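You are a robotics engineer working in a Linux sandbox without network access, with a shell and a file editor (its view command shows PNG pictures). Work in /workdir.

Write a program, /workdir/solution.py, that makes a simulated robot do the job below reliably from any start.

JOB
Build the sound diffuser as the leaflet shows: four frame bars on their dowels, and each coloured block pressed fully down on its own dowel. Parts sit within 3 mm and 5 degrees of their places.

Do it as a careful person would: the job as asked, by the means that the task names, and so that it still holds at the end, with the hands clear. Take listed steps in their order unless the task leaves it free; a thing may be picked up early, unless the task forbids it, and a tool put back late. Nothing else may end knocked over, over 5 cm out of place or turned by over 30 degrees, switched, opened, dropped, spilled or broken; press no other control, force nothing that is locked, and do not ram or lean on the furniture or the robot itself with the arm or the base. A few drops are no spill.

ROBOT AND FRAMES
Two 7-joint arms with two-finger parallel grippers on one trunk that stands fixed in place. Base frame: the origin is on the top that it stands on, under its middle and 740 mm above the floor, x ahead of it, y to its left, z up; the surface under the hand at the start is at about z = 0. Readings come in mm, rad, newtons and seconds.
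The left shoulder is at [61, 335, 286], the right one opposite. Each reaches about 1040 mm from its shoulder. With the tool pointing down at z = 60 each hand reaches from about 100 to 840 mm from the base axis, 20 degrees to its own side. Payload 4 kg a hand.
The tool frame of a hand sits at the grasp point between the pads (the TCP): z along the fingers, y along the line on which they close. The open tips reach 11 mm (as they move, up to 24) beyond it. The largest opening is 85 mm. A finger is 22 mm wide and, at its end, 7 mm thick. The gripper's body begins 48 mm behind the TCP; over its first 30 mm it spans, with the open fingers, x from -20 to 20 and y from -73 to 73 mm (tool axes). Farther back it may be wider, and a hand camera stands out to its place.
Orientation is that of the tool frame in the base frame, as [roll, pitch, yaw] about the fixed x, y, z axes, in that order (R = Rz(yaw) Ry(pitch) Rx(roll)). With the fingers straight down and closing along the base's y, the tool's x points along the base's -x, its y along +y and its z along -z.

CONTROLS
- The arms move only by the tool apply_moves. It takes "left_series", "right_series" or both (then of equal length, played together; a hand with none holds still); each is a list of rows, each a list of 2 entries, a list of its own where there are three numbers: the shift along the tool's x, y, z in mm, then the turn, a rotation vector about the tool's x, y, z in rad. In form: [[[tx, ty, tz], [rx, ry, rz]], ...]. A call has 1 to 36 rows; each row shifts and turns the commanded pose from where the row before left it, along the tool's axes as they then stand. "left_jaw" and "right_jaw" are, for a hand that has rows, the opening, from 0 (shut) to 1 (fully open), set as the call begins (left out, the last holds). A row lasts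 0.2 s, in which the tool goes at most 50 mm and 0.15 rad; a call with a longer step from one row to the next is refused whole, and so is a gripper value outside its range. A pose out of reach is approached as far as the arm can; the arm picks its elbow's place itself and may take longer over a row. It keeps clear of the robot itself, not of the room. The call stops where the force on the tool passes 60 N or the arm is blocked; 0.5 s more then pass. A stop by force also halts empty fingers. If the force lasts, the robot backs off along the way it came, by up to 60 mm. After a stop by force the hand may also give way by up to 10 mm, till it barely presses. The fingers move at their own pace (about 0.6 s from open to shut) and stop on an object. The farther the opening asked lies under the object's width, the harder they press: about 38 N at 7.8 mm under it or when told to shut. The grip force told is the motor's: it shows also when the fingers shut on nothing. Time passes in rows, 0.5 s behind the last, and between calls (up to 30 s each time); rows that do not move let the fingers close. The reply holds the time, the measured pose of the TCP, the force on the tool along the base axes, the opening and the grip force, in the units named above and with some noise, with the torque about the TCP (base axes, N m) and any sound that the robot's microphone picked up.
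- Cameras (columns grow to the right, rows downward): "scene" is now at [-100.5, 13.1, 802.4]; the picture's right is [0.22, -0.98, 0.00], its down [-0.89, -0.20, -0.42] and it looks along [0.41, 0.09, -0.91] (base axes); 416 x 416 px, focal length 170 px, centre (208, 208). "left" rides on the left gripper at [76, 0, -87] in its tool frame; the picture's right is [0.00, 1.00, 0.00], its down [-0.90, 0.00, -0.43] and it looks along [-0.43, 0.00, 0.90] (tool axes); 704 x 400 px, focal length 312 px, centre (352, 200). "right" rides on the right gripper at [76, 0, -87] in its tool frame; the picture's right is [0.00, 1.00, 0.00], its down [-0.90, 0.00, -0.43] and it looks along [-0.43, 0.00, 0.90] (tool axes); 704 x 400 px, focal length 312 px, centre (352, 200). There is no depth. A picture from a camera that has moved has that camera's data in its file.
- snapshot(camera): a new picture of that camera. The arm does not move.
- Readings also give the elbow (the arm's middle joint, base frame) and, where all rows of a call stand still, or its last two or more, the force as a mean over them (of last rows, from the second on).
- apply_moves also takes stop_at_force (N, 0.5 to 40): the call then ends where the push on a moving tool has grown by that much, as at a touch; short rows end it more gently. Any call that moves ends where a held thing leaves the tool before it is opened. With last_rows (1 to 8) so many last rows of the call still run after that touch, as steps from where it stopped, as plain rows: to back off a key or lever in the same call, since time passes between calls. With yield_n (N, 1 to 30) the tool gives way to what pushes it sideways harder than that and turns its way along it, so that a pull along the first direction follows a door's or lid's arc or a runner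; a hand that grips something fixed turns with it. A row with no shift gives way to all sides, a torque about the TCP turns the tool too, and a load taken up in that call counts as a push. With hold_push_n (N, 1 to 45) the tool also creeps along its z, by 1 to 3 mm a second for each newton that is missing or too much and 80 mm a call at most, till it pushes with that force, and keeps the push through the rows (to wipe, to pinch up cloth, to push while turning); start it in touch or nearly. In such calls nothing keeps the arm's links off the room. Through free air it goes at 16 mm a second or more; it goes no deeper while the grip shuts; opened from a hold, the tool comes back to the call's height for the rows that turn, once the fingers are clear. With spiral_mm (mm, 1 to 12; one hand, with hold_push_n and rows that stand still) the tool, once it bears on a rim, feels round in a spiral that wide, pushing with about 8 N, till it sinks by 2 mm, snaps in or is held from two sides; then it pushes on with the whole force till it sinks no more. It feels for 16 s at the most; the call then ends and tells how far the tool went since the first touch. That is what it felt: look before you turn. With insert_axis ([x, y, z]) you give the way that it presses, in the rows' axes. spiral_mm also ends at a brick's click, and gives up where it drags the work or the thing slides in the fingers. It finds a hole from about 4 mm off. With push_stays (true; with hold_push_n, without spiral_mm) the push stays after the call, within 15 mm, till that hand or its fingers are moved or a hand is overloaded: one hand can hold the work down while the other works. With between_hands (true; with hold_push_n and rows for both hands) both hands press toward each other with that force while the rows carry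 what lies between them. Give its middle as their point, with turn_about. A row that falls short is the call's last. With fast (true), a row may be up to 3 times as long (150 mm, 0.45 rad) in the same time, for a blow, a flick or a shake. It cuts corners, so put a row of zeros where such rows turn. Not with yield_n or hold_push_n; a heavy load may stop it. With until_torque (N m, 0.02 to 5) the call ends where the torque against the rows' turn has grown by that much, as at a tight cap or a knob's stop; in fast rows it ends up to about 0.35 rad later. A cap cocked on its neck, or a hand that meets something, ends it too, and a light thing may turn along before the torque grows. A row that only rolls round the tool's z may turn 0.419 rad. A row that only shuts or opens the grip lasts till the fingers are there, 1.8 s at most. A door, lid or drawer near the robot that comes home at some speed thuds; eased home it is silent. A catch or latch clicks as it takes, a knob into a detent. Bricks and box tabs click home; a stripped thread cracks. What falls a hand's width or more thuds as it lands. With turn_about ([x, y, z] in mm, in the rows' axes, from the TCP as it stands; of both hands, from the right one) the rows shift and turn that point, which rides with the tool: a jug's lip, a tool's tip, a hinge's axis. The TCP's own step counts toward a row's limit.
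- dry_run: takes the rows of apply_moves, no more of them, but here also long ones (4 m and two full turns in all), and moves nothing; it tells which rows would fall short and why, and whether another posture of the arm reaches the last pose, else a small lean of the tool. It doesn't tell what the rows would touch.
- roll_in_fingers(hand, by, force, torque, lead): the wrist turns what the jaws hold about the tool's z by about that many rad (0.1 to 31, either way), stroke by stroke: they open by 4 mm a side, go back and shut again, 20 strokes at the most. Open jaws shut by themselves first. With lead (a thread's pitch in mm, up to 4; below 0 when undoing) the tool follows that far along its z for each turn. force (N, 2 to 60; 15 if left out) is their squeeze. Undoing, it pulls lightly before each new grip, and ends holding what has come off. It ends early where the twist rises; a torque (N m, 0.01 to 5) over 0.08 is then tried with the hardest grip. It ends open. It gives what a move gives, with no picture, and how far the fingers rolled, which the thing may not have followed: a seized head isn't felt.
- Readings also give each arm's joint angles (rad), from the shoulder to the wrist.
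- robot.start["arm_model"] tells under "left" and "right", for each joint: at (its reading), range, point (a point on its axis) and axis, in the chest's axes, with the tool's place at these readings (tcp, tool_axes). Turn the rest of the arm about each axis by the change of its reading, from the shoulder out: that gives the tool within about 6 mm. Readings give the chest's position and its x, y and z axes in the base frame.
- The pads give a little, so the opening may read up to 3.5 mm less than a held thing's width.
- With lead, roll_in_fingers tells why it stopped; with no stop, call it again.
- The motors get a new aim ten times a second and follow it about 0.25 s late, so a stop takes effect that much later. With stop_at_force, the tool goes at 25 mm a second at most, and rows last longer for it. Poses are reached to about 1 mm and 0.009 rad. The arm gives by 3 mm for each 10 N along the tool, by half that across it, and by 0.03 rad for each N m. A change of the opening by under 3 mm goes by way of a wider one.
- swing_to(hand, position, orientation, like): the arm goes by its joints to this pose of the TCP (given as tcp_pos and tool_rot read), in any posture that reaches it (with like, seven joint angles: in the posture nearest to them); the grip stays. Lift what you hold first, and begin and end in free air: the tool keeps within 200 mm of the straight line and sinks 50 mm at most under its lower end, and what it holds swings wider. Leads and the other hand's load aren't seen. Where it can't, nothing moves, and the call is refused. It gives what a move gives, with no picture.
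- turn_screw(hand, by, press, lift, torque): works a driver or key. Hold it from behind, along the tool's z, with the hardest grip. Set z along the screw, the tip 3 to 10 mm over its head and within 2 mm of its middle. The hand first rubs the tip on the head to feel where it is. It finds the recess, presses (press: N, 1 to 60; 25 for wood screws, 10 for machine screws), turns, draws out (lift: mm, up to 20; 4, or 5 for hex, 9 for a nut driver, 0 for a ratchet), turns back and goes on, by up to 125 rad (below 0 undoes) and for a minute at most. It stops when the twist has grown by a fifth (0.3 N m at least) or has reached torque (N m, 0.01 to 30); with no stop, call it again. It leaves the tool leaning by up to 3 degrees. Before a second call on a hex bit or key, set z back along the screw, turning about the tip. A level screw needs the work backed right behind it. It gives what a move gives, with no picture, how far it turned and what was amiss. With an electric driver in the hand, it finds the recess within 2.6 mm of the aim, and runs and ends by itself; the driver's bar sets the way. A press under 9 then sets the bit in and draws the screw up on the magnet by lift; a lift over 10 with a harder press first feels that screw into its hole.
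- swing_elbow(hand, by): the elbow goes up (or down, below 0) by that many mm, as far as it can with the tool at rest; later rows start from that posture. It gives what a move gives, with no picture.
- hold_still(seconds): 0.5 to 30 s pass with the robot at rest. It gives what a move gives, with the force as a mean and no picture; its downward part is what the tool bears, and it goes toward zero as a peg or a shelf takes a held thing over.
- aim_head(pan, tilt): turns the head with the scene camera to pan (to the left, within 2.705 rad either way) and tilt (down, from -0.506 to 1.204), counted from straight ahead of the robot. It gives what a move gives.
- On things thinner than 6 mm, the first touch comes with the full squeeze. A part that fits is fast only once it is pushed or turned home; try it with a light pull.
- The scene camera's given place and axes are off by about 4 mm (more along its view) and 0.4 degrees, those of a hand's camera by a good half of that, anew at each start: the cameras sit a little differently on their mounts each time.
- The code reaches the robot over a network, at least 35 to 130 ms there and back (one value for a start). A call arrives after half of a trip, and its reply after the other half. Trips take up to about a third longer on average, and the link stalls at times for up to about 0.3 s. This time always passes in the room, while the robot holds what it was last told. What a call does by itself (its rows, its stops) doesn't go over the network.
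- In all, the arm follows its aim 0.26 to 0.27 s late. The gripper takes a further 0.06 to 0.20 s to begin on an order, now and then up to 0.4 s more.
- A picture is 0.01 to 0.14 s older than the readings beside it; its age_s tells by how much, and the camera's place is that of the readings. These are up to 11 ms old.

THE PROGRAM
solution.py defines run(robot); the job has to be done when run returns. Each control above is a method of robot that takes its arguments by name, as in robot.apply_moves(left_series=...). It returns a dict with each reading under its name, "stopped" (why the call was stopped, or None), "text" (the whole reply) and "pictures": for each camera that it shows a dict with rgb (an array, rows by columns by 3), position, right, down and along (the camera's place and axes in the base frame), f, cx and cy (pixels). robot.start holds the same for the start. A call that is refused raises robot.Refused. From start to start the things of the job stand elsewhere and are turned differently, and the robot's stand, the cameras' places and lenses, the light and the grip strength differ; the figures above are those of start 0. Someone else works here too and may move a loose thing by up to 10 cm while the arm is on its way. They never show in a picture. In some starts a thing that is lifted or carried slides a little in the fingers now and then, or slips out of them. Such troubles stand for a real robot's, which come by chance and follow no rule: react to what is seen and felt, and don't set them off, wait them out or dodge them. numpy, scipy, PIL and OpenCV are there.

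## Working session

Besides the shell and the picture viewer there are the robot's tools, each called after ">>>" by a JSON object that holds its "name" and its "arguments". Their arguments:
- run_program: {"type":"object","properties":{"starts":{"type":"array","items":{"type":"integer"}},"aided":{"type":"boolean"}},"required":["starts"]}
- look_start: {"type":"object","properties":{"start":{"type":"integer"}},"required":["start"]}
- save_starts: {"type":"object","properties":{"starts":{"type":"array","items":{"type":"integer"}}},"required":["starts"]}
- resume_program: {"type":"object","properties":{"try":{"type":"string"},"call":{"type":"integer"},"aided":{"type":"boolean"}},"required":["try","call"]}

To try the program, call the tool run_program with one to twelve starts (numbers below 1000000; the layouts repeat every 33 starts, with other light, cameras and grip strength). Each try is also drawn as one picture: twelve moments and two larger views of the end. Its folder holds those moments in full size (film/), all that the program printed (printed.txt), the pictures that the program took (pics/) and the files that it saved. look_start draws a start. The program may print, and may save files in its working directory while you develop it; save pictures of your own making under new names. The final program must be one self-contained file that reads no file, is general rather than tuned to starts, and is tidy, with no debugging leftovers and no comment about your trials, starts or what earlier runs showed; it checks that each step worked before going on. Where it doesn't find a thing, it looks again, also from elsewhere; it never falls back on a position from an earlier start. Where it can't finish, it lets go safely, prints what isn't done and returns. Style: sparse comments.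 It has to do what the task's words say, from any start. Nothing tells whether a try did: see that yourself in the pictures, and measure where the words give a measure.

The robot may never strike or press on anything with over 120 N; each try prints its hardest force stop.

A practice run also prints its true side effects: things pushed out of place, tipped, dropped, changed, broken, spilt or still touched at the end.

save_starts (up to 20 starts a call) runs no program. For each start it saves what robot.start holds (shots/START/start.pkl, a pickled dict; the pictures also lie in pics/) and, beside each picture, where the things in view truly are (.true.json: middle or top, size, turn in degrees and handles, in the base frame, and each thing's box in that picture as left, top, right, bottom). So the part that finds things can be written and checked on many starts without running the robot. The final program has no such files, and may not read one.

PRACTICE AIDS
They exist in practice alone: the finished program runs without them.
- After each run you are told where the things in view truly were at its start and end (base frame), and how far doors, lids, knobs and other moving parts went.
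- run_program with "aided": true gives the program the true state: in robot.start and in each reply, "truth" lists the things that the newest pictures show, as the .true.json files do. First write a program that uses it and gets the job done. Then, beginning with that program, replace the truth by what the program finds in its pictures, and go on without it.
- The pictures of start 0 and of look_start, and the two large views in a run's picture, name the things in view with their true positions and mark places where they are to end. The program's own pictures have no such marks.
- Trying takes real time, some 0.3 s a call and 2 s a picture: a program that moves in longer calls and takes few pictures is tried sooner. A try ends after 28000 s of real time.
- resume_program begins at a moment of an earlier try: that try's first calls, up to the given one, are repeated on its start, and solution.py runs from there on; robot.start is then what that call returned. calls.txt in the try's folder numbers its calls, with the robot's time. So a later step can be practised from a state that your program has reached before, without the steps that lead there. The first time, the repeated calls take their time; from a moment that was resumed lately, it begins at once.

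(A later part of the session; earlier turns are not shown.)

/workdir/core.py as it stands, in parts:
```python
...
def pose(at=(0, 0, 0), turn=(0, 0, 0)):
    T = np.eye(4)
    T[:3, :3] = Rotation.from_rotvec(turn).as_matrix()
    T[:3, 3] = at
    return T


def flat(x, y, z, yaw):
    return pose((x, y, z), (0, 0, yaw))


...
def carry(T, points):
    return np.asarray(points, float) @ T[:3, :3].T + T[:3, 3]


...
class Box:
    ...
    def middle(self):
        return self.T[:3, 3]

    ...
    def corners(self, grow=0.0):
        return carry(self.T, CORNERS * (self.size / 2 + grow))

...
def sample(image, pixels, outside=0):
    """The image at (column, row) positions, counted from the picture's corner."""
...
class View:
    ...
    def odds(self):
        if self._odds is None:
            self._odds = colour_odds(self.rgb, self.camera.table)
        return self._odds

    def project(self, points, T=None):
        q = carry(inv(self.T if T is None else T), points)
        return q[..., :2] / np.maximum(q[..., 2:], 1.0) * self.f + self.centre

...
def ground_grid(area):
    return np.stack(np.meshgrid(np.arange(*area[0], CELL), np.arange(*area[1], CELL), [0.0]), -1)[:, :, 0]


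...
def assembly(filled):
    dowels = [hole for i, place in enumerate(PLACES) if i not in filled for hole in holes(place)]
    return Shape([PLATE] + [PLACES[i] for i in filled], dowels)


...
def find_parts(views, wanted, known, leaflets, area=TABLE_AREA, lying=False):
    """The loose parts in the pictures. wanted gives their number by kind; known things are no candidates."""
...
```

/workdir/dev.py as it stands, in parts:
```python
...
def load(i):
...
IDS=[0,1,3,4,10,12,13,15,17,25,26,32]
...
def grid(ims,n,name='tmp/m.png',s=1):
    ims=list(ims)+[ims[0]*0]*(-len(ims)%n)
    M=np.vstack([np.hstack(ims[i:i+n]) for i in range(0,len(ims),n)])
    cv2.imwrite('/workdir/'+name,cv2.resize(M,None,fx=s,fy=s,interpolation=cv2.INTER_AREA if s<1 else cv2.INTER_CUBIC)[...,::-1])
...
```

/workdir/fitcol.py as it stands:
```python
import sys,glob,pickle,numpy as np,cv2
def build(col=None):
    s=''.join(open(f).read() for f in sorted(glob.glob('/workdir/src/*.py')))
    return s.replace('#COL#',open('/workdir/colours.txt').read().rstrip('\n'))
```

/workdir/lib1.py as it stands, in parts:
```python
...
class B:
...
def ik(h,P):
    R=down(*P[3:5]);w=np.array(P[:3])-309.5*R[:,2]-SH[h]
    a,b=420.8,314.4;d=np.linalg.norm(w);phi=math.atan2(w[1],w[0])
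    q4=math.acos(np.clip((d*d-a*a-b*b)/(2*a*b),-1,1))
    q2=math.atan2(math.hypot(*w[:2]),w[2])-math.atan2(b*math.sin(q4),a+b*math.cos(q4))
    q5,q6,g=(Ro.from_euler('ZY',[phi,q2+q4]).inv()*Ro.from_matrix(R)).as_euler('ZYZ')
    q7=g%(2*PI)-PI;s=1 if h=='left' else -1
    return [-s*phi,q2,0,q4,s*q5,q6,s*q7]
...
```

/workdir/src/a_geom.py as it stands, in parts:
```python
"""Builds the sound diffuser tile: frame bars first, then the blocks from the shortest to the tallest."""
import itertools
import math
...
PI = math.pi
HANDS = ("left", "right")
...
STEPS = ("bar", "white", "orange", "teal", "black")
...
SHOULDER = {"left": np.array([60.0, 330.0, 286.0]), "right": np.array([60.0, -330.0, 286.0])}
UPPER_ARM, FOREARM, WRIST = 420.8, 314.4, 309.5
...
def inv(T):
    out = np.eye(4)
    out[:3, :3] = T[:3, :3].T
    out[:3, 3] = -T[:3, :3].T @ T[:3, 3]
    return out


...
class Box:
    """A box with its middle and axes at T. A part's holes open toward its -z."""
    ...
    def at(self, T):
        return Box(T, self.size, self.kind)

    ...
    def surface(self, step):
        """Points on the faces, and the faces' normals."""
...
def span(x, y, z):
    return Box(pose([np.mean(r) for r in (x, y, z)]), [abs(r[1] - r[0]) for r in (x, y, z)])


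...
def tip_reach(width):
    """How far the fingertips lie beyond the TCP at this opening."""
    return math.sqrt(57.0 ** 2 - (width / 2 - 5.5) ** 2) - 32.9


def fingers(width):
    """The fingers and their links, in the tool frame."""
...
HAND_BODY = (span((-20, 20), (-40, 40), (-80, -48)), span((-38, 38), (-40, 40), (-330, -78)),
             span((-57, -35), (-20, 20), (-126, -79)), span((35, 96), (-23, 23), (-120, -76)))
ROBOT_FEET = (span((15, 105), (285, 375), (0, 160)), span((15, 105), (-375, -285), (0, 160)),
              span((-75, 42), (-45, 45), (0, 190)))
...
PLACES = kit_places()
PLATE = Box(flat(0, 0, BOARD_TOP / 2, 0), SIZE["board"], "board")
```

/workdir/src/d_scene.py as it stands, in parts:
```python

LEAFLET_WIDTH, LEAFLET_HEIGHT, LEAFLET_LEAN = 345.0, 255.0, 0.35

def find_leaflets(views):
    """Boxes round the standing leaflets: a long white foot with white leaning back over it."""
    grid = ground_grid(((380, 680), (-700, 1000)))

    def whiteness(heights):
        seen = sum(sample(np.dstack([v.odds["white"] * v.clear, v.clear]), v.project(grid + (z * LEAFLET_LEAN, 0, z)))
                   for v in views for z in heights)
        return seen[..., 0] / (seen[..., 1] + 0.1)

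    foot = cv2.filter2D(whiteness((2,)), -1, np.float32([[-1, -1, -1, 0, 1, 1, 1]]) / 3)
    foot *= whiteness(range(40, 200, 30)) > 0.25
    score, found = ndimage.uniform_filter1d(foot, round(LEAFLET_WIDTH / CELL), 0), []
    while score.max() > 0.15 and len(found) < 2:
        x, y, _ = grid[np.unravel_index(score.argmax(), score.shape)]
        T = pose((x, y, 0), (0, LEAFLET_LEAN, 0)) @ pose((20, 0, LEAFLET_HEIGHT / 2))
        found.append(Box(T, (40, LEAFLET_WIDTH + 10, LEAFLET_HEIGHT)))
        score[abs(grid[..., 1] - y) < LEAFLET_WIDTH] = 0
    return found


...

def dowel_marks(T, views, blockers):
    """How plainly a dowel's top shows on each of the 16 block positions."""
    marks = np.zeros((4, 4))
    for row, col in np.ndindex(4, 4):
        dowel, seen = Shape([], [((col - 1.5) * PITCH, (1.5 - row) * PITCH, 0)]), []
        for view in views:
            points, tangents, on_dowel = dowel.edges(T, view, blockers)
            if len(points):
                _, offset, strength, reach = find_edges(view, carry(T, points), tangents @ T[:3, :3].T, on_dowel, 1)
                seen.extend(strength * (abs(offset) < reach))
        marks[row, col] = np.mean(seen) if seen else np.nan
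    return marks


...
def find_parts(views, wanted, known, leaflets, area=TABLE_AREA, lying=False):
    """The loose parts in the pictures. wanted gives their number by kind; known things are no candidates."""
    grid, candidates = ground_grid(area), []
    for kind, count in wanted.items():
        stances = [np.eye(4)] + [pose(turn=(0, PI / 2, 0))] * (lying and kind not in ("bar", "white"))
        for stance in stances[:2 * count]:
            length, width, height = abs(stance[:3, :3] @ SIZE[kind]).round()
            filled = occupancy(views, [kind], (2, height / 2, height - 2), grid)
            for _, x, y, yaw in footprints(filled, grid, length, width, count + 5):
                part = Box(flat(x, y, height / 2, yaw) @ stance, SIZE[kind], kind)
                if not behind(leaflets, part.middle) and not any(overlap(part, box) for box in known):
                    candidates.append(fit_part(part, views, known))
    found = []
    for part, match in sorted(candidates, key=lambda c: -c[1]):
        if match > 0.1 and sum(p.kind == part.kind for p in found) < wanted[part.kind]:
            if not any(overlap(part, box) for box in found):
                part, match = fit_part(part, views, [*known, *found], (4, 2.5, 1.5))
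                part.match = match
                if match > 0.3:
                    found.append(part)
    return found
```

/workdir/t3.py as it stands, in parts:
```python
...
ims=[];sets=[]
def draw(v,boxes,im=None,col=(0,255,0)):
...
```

View /workdir/tmp/m.png

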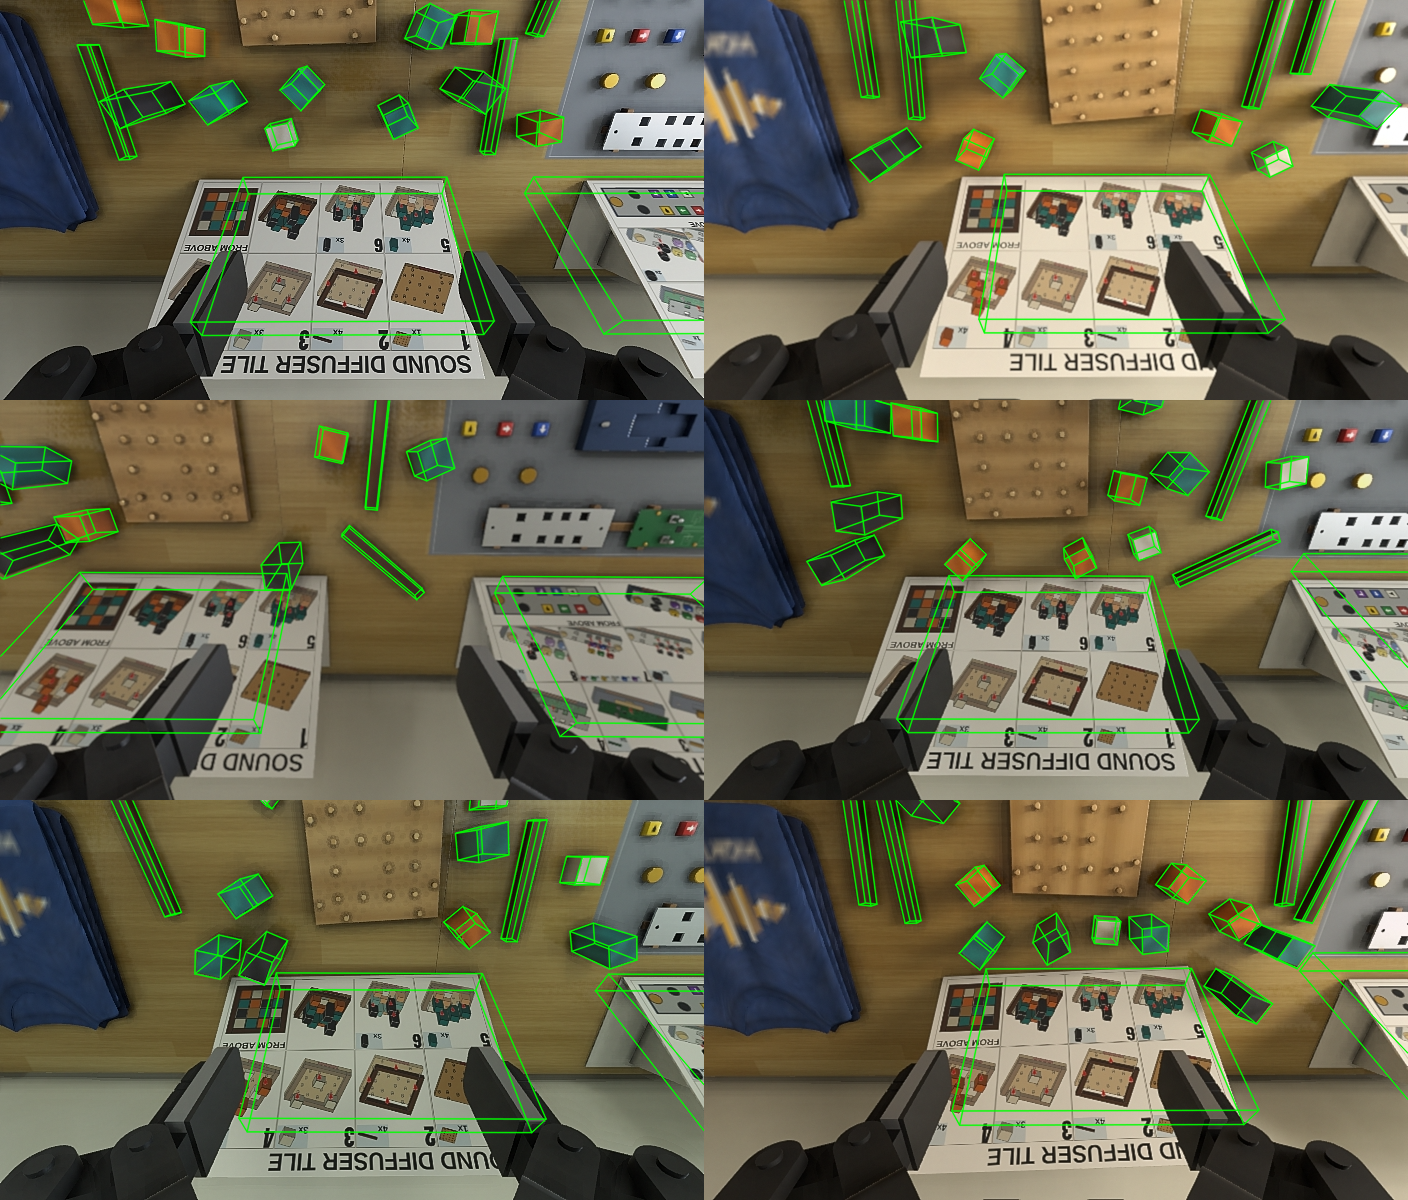

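```bash
cd /workdir; python - <<'E'
s=open('src/d_scene.py').read()
s=s.replace("345.0, 255.0, 0.35","420.0, 300.0, 0.35")
s=s.replace("""    foot = cv2.filter2D(whiteness((2,)), -1, np.float32([[-1, -1, -1, 0, 1, 1, 1]]) / 3)
    foot *= whiteness(range(40, 200, 30)) > 0.25
""","""    foot = cv2.filter2D(whiteness((2,)), -1, np.float32([[-1] * 5 + [0] + [1] * 5]) / 5)
    foot *= (whiteness(range(10, 40, 5)) > 0.25) & (whiteness(range(40, 200, 30)) > 0.25)
""").replace("score.max() > 0.15 and","score.max() > 0.1 and")
open('src/d_scene.py','w').write(s)
E
cat > t4.py <<'E'
from t3 import *
for i in IDS:
    V,cams,T=load(i);S=[v for v in V if v.tag=='survey']
    L=find_leaflets(S);print(i,[(int(l.corners()[:,0].min()),int(l.middle[1])) for l in L])
    ims.append(draw(V[2],L))
grid(ims,3,s=.66)
D=pickle.load(open('data/s0.pkl','rb'));print(D['start']['arm_model']['left']['range'])
E
python t4.py
```

```text
0 [(521, 92), (521, 602)]
1 [(521, 194), (485, 998)]
3 [(518, 542), (515, -106)]
4 [(518, 95), (479, 998)]
10 [(518, 146), (518, 800)]
12 [(503, 161), (476, 998)]
13 [(503, 110), (518, 617)]
15 [(521, 95), (518, 602)]
17 [(518, 92), (515, 680)]
25 [(518, 566), (521, -109)]
26 [(521, 146), (521, 644)]
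32 [(515, 14), (518, 656)]
[[-3.05433, 3.05433], [-2.19911, 2.19911], [-3.05433, 3.05433], [0.03491, 2.53073], [-3.05433, 3.05433], [-2.04204, 2.04204], [-3.05433, 3.05433]]
```

View /workdir/tmp/m.png

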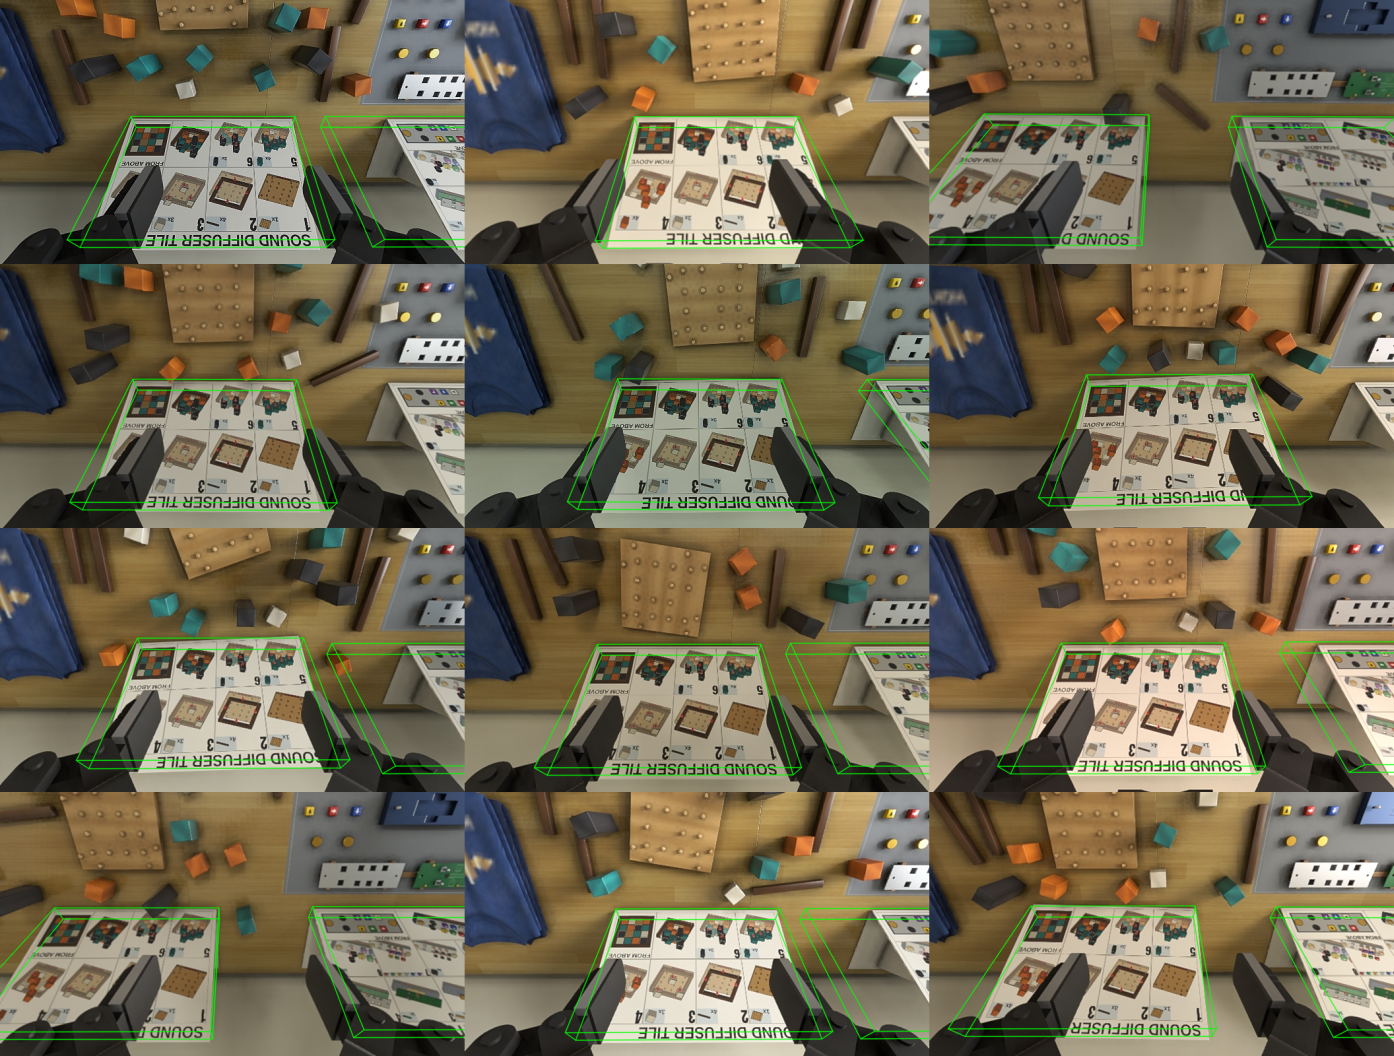

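```bash
cd /workdir; python - <<'E'
s=open('src/d_scene.py').read()
a=s.index('LEAFLET_WIDTH, LEAF');b=s.index('def dowel_marks')
s=s[:a]+'''LEAFLET_SIZE, LEAFLET_LEAN = (40.0, 424.0, 320.0), 0.35


def find_leaflets(views):
    """Boxes round the standing leaflets: a long white foot with white leaning back over it."""
    grid, half = ground_grid(((380, 680), (-700, 1100))), round(LEAFLET_SIZE[1] / 2 / CELL)

    def whiteness(heights):
        seen = sum(sample(np.dstack([v.odds["white"] * v.clear, v.clear]), v.project(grid + (z * LEAFLET_LEAN, 0, z)))
                   for v in views for z in heights)
        return seen[..., 0] / (seen[..., 1] + 0.1), seen[..., 1] > 0.9

    white, seen = whiteness((2,))
    foot = cv2.filter2D(white, -1, np.float32([[-1] * 5 + [0] + [1] * 5]) / 5)
    foot = foot * (whiteness(range(10, 200, 20))[0] > 0.25) - np.float32(0.15) * seen
    shifts, scores, found = range(-12, 13), [], []
    for shift in shifts:
        line = cv2.line(np.zeros((2 * half + 1, 25), np.float32), (12 + shift, 0), (12 - shift, 2 * half), 1.0)
        scores.append(cv2.filter2D(foot, -1, line / line.sum(), borderType=cv2.BORDER_CONSTANT) - 0.001 * abs(shift))
    score, which = np.max(scores, 0), np.argmax(scores, 0)
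    while score.max() > 0.04 and len(found) < 2:
        cell = np.unravel_index(score.argmax(), score.shape)
        T = flat(*grid[cell], shifts[which[cell]] / half) @ pose(turn=(0, LEAFLET_LEAN, 0))
        found.append(Box(T @ pose((LEAFLET_SIZE[0] / 2, 0, LEAFLET_SIZE[2] / 2)), LEAFLET_SIZE))
        score[abs(grid[..., 1] - grid[cell][1]) < LEAFLET_SIZE[1]] = 0
    return found


def behind(leaflets, part):
    places = [carry(inv(leaflet.T), part.middle) + (leaflet.size[0] / 2, 0, 0) for leaflet in leaflets]
    return any(x > -15 and abs(y) < LEAFLET_SIZE[1] / 2 + 5 for x, y, _ in places)


'''+s[b:].replace("behind(leaflets, part.middle)","behind(leaflets, part)")
open('src/d_scene.py','w').write(s)
E
python t4.py
```

```text
0 [(521, 92), (512, 760)]
1 [(521, 188), (484, 986)]
3 [(521, 551), (515, -106)]
4 [(518, 95), (476, 966)]
10 [(515, 144), (515, 765)]
12 [(494, 158), (475, 983)]
13 [(494, 110), (473, 836)]
15 [(521, 92), (509, 763)]
17 [(521, 92), (509, 763)]
25 [(518, 563), (518, -106)]
26 [(521, 143), (515, 786)]
32 [(509, 17), (515, 660)]
[[-3.05433, 3.05433], [-2.19911, 2.19911], [-3.05433, 3.05433], [0.03491, 2.53073], [-3.05433, 3.05433], [-2.04204, 2.04204], [-3.05433, 3.05433]]
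```

View /workdir/tmp/m.png

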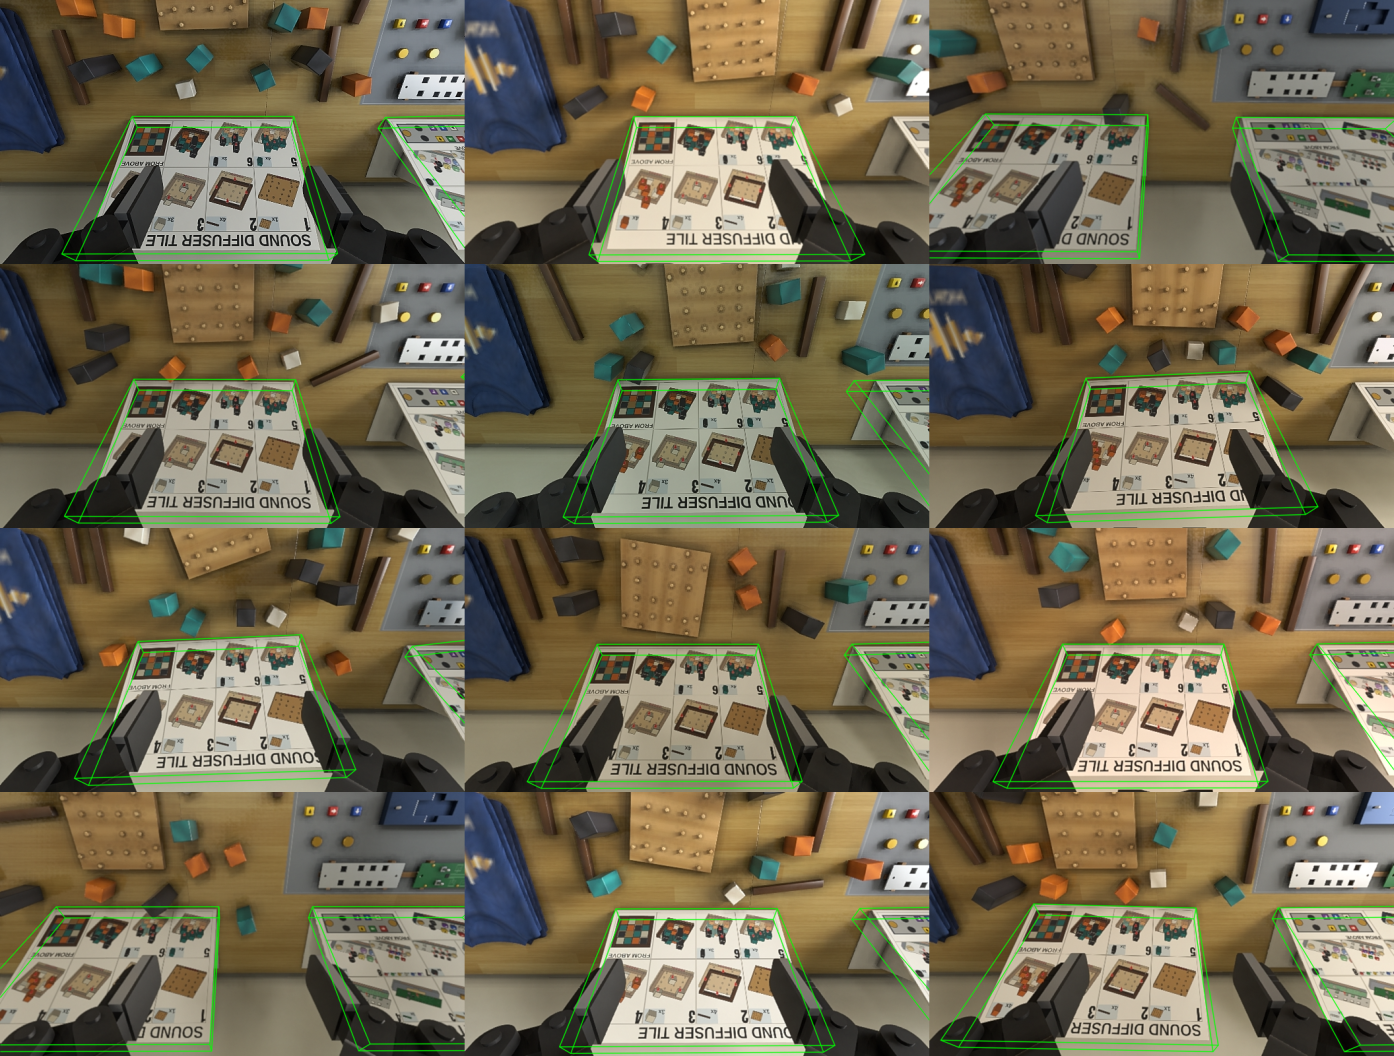

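```bash
cd /workdir; sed -i 's/^import itertools/import functools\nimport itertools/' src/a_geom.py
cat > src/e_plan.py <<'E'


SAFE_HEIGHT, TRAVEL_HEIGHT = 142.0, 275.0
PICK_ROOM, RELEASE_ROOM = 16.0, 6.0
TILTS = (0, 0.15, -0.15, 0.3, -0.3, 0.45, -0.45, -0.6, 0.6, -0.8, -1.0, -1.15)
TABLE = span((-2000, 2000), (-2000, 2000), (-50, 0))


def pointing(x, y, z, yaw, tilt=0.0):
    """A tool pose with the fingers down, tilted about the line on which they close."""
    return flat(x, y, z, yaw) @ pose(turn=(0, PI + tilt, 0))


def heading(tool):
    yaw = math.atan2(-tool[0, 1], tool[1, 1])
    return yaw, math.atan2(-tool[:2, 2] @ (math.cos(yaw), math.sin(yaw)), -tool[2, 2])


def level(tool):
    return pointing(*tool[:3, 3], *heading(tool))


def raised(T, by):
    return pose((0, 0, by)) @ T


def joints(hand, tool):
    """The joint angles with the elbow up, and the wrist's distance from the shoulder."""
    wrist = tool[:3, 3] - WRIST * tool[:3, 2] - SHOULDER[hand]
    distance, side = np.linalg.norm(wrist), 1 if hand == "left" else -1
    swing = math.atan2(wrist[1], wrist[0])
    elbow = math.acos(np.clip((distance ** 2 - UPPER_ARM ** 2 - FOREARM ** 2) / (2 * UPPER_ARM * FOREARM), -1, 1))
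    lift = (math.atan2(math.hypot(*wrist[:2]), wrist[2])
            - math.atan2(FOREARM * math.sin(elbow), UPPER_ARM + FOREARM * math.cos(elbow)))
    R = inv(flat(0, 0, 0, swing) @ pose(turn=(0, lift + elbow, 0))) @ tool
    twist, bend, roll = math.atan2(R[1, 2], R[0, 2]), math.acos(np.clip(R[2, 2], -1, 1)), math.atan2(-R[2, 1], R[2, 0])
    return [-side * swing, lift, 0.0, elbow, side * twist, bend, side * roll], distance


def reach_slack(hand, tool):
    """Below 0 out of reach, from 1 on well within it."""
    (swing, _, _, _, twist, bend, roll), distance = joints(hand, tool)
    return min((distance - 252) / 40, (724 - distance) / 50, (2.75 - abs(roll)) / 0.5, (1.97 - bend) / 0.2,
               (bend - 0.2) / 0.3, (2.0 - abs(twist)) / 0.5, (2.2 - abs(swing)) / 0.4)


@functools.lru_cache(None)
def hand_points(width, room):
    boxes = [(box, 7) for w in (width, min(85, width + room)) for box in fingers(w)] + [(box, 14) for box in HAND_BODY]
    points = np.vstack([box.surface(step)[0] for box, step in boxes])
    return points[np.unique(np.round(points / 2), axis=0, return_index=True)[1]]


def clearance(points, obstacles):
    """The least room between the points and the (box, margin) obstacles, up to 20 mm."""
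    room, low, high = 20.0, points.min(0), points.max(0)
    for box, margin in obstacles:
        extent = abs(box.T[:3, :3]) @ box.size / 2 + room + margin
        if (box.middle + extent > low).all() and (box.middle - extent < high).all():
            near = points[(abs(points - box.middle) < extent).all(1)]
            if len(near):
                room = min(room, box.distance(near).min() - margin)
    return room


def hover(tool, held=None):
    """The pose above from which the hand and its load clear all parts."""
    lowest = carry(tool, hand_points(36, PICK_ROOM))[:, 2].min()
    if held:
        lowest = min(lowest, held.at(tool @ held.T).bottom)
    return raised(tool, max(SAFE_HEIGHT - lowest, 30))


def pose_cost(hand, tool, held, room, obstacles):
    """What it costs to grip or let go of the held part at this pose."""
    slack = reach_slack(hand, tool)
    if slack < 0 or abs(tool[2, 1]) > 0.4 or not -1.25 < heading(tool)[1] < 0.85:
        return math.inf
    slack = min(slack, reach_slack(hand, hover(tool, held)))
    if slack < 0:
        return math.inf
    free = clearance(carry(tool, hand_points(grip_width(held), room)), obstacles)
    if free < 0:
        return math.inf
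    return 3 * max(0, 1 - slack) ** 2 + 3 * max(0, 1 - free / 8) ** 2 + 2 * heading(tool)[1] ** 2


def grip_width(held):
    return float(held.size[np.argmax(abs(held.T[1, :3]))])


def grips(part):
    """Ways to take the part as (cost, tool pose), cheapest first."""
    up, found = int(np.argmax(abs(part.T[2, :3]))), []
    height = part.size[up]
    for axis in (a for a in range(3) if a != up and part.size[a] < 65):
        other = 3 - axis - up
        spare = int((part.size[other] / 2 - 16) / 13)
        depths = (13, 10) if height < 20 else [d for d in (29, 21, 13) if d < height - 6]
        for sign, tilt, depth, shift in itertools.product((1, -1), TILTS, depths, range(-spare, spare + 1)):
            middle = part.middle + 13 * shift * part.T[:3, other]
            middle += (height - depth) / 2 * part.T[:3, up] * np.sign(part.T[2, up])
            tool = pointing(*middle, heading(pose(turn=(0, 0, 0)) @ part.T[:, [other, axis, up, 3]] * sign)[0], tilt)
            tool = tool @ pose((0, 0, depth / 2 - 5 * abs(tilt) - tip_reach(part.size[axis])))
            found.append((abs(tilt) + 0.05 * (depths[0] - depth) + 0.25 * abs(shift), tool))
    return sorted(found, key=lambda grip: grip[0])


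def turns(part):
    count = 2 if part.kind == "bar" else 4
    return [part.T @ flat(0, 0, 0, 2 * PI * k / count) for k in range(count)]


class Plan:
    """A hand takes the part at the pose pick and sets it down at target: on a place of the board, or aside."""

    def __init__(self, cost, hand, part, pick, target, place):
        self.cost, self.hand, self.part, self.pick, self.target, self.place = cost, hand, part, pick, target, place
        self.held = part.at(inv(pick) @ part.T)
        self.drop = level(target @ inv(self.held.T))


def best_plan(part, targets, obstacles, hand_costs, accept=lambda plan: True, bound=math.inf):
    """The cheapest plan that brings the part to one of the (cost, pose, place) targets, or None."""
    best = None
    for own, pick in grips(part):
        held = part.at(inv(pick) @ part.T)
        for hand, extra in hand_costs.items():
            drops = [(cost, T, place, T @ inv(held.T)) for cost, T, place in targets]
            drops = [drop for drop in drops if abs(drop[3][2, 1]) < 0.4 and drop[3][2, 2] < -0.3]
            if own + extra >= bound or not drops:
                continue
            first = own + extra + pose_cost(hand, pick, held, PICK_ROOM, obstacles)
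            for cost, T, place, drop in drops:
                if first + cost < bound:
                    cost += first + pose_cost(hand, level(drop), held, RELEASE_ROOM, obstacles)
                    if cost < bound and accept(plan := Plan(cost, hand, part, pick, T, place)):
                        best, bound = plan, cost - 0.1
    return best


def route(hand, start, goal):
    """Poses from one hovering pose to another, upright in between and round the hand's own shoulder."""
    ends = []
    for tool in (start, goal):
        out = np.array([min(tool[0, 3], 470), tool[1, 3]]) - SHOULDER[hand][:2]
        swing = math.atan2(out[1], out[0])
        ends.append([np.clip(np.linalg.norm(out), 290, 620), swing, max(tool[2, 3], TRAVEL_HEIGHT),
                     (heading(tool)[0] - swing) % (2 * PI)])
    path = []
    for radius, swing, z, yaw in np.linspace(*ends, 9):
        x, y = SHOULDER[hand][:2] + radius * np.array([math.cos(swing), math.sin(swing)])
        path.append(pointing(min(x, 470), y, z, np.clip(yaw, 0.45, 2 * PI - 0.45) + swing))
    return path + [goal]
E
python - <<'E'
s=open('/workdir/src/e_plan.py').read()
s=s.replace("""            tool = pointing(*middle, heading(pose(turn=(0, 0, 0)) @ part.T[:, [other, axis, up, 3]] * sign)[0], tilt)
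""","""            tool = pointing(*middle, math.atan2(-sign * part.T[0, axis], sign * part.T[1, axis]), tilt)
""")
open('/workdir/src/e_plan.py','w').write(s)
E
cat > t5.py <<'E'
from dev import *
import lib1
for P in([300,100,60,2.,.3],[400,-100,160,4.,-.4]):
    for h in HANDS:print(np.array(lib1.ik(h,P)),np.array(joints(h,pointing(*P))[0]),heading(pointing(*P)))
for i in IDS:
    V,cams,T=load(i);S=[v for v in V if v.tag=='survey']
    L=find_leaflets(S);B=[t for t in T if t.kind=='board'][0].T@pose((0,0,-10))
    P=find_parts(S,{k:sum(p.kind==k for p in PLACES) for k in STEPS},[PLATE.at(B@PLATE.T)],L)
    filled=[];out=[];t0=time.time();last='left'
    for kind in STEPS:
        while any(p.kind==kind for p in P):
            best=None
            tg=[(0,t,j) for j,pl in enumerate(PLACES) if pl.kind==kind and j not in filled for t in turns(pl.at(B@pl.T))]
            for p in [p for p in P if p.kind==kind]:
                sh=assembly(filled)
                ob=[(TABLE,1)]+[(q,3) for q in P if q is not p]+[(q,8) for q in [*L,*ROBOT_FEET]]+[(q.at(B@q.T),1) for q in sh.boxes]+[(Box(B@pose((*d[:2],25)),(7,7,10)),.5) for d in sh.dowels]
                pl=best_plan(p,tg,ob,{h:.3*(h!=last) for h in sorted(HANDS,key=lambda h:h!=last)},bound=best.cost-.1 if best else 1e9)
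                best=pl or best
            if not best:
                p=[p for p in P if p.kind==kind][0];out.append(f'NONE {kind}{p.middle[:2].round()}');P.remove(p);continue
            P.remove(best.part);filled.append(best.place);last=best.hand
            out.append(f'{kind[0]}{best.hand[0].upper()}{best.cost:.1f}'+(f'/{heading(best.pick)[1]:.2f}' if abs(heading(best.pick)[1])>.01 else ''))
    print(i,*out,round(time.time()-t0))
E
python t5.py
```

```text
[ 0.63  0.46  0.    2.48 -1.95  0.16  2.45] [ 0.63  0.46  0.    2.48 -1.95  0.16  2.45] (1.9999999999999998, 0.2999999999999997)
[ 1.2   0.85  0.    1.45  0.24  1.07 -2.48] [ 1.2   0.85  0.    1.45  0.24  1.07 -2.48] (1.9999999999999998, 0.2999999999999997)
[ 0.68  0.7   0.    1.42 -0.46  1.08 -1.31] [ 0.68  0.7   0.    1.42 -0.46  1.08 -1.31] (-2.2831853071795867, -0.4)
[0.65 0.68 0.   1.47 0.08 1.39 0.17] [0.65 0.68 0.   1.47 0.08 1.39 0.17] (-2.2831853071795867, -0.4)
0 bL1.0/-0.15 bR1.7/-0.15 bL2.3/-0.30 bL6.9/-0.30 wR0.4 wR0.1 wR2.2/0.15 oR0.2 oL0.4 oL0.2 NONE orange[296. 305.] tL0.0 tL0.0 tR0.3 tR1.0/0.15 bR0.0 bR0.0 bL1.1 4
1 bL1.1 bL1.1/-0.15 bL1.7/-0.30 bL2.0/-0.15 wR0.4 wL0.9/0.15 wL3.1/-0.30 oL0.0 oR0.3 oR0.0 oR1.4/-0.15 tR0.0 tR0.1 tL0.6 tL1.7/-0.30 bL0.0 bL0.0 bL3.3/-0.60 5
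3 bL0.5 bR1.4/-0.15 bR1.2/-0.15 bR1.9 wR0.1 wR0.5/-0.15 wR1.9 oR0.0 oR0.1 oL0.3 oL2.1/0.45 tL0.0 tL0.2 tR0.3 tR0.8 bR0.0 bL0.3 5
4 bL1.0 bL1.0 bL1.2/-0.15 bL1.9/-0.15 wL0.3 wR0.5 wL2.6 oL0.0 oL0.0 oL0.0 oL0.3/-0.15 tL0.0 tL0.0 tR0.3 tL1.1 bL0.0 bR0.3 bR0.8 4
10 bL1.1/-0.15 bL1.0 bL1.2/-0.15 bL3.2/-0.45 wL0.5/-0.15 wR0.4 wR2.8 oR0.0 oR0.0 oL0.5 NONE orange[158. 350.] tL0.0 tL0.1 tL0.1 tL0.9 bL0.0 bL0.1 bR1.2 4
12 bR1.0 bR1.1/-0.15 bL2.0 bL2.4/-0.30 wL0.5 wR1.4/0.30 wL3.7/-0.30 oL0.1 oL0.2/-0.15 oR0.3 oR0.5 tR0.0 tR0.0 tL0.3 tL1.1/-0.15 bL0.0 bL0.1 bL1.1 4
13 bL1.1 bL1.0/-0.15 bL1.1/-0.15 bL3.6/-0.30 wL0.5/-0.15 wL0.7/0.15 wL2.4/-0.15 oL0.0 oL0.4/-0.15 oR1.0/-0.30 oL2.9/-0.45 tL0.0 tL0.1 tL1.0/-0.15 tR1.7/0.15 bR0.0 bL0.3 bL0.8 4
15 bL0.5 bL1.1/-0.15 bL3.0/-0.15 bL3.5/-0.45 wL0.1 wR0.4 wR4.1/-0.30 oR0.0 oR0.2 oL0.3 oL0.2 tL0.0 tL0.2/-0.15 tL0.9/0.15 tR1.1 bR0.0 bR0.0 bL1.1 4
17 bL1.0 bL1.0/-0.15 bL1.5/-0.15 bL1.8/-0.15 wL0.5/-0.15 wL0.5/-0.15 wL5.3/-0.60 oL0.0 oL0.0 oR0.3 oL3.2/-0.60 tL0.0 tL0.0 tR0.3 tR1.0 bR0.0 bR0.4 bL1.1 4
25 bL1.1/0.15 bR1.3 bR1.4/-0.15 bR1.8/-0.15 wR0.1 wR0.5/-0.15 wL1.9 oL0.0 oL0.0 oR0.3 oL1.7/0.15 tL0.0 tL0.0 tL0.0 tL0.8 bL0.0 bL0.0 bR1.1 4
26 bL1.0 bL1.1/-0.15 bL1.0/-0.15 bL2.7/-0.30 wR0.4 wL1.4/-0.30 wL2.8 oL0.0 oL0.0 oL0.1 oL0.5/-0.15 tL0.0 tL0.0 tR1.1/0.15 tR1.4 bR0.0 bR0.0 bR1.0/0.15 4
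32 bL0.5 bL1.1/-0.15 bR1.3 bR1.4/-0.15 wR0.1 wR0.1 wL1.9 oL0.0 oL0.0 oR0.3 oR0.1 tR0.0 tR0.2/-0.15 tL0.4 tL0.8 bL0.0 bR0.3 bR2.1/0.30 3
```

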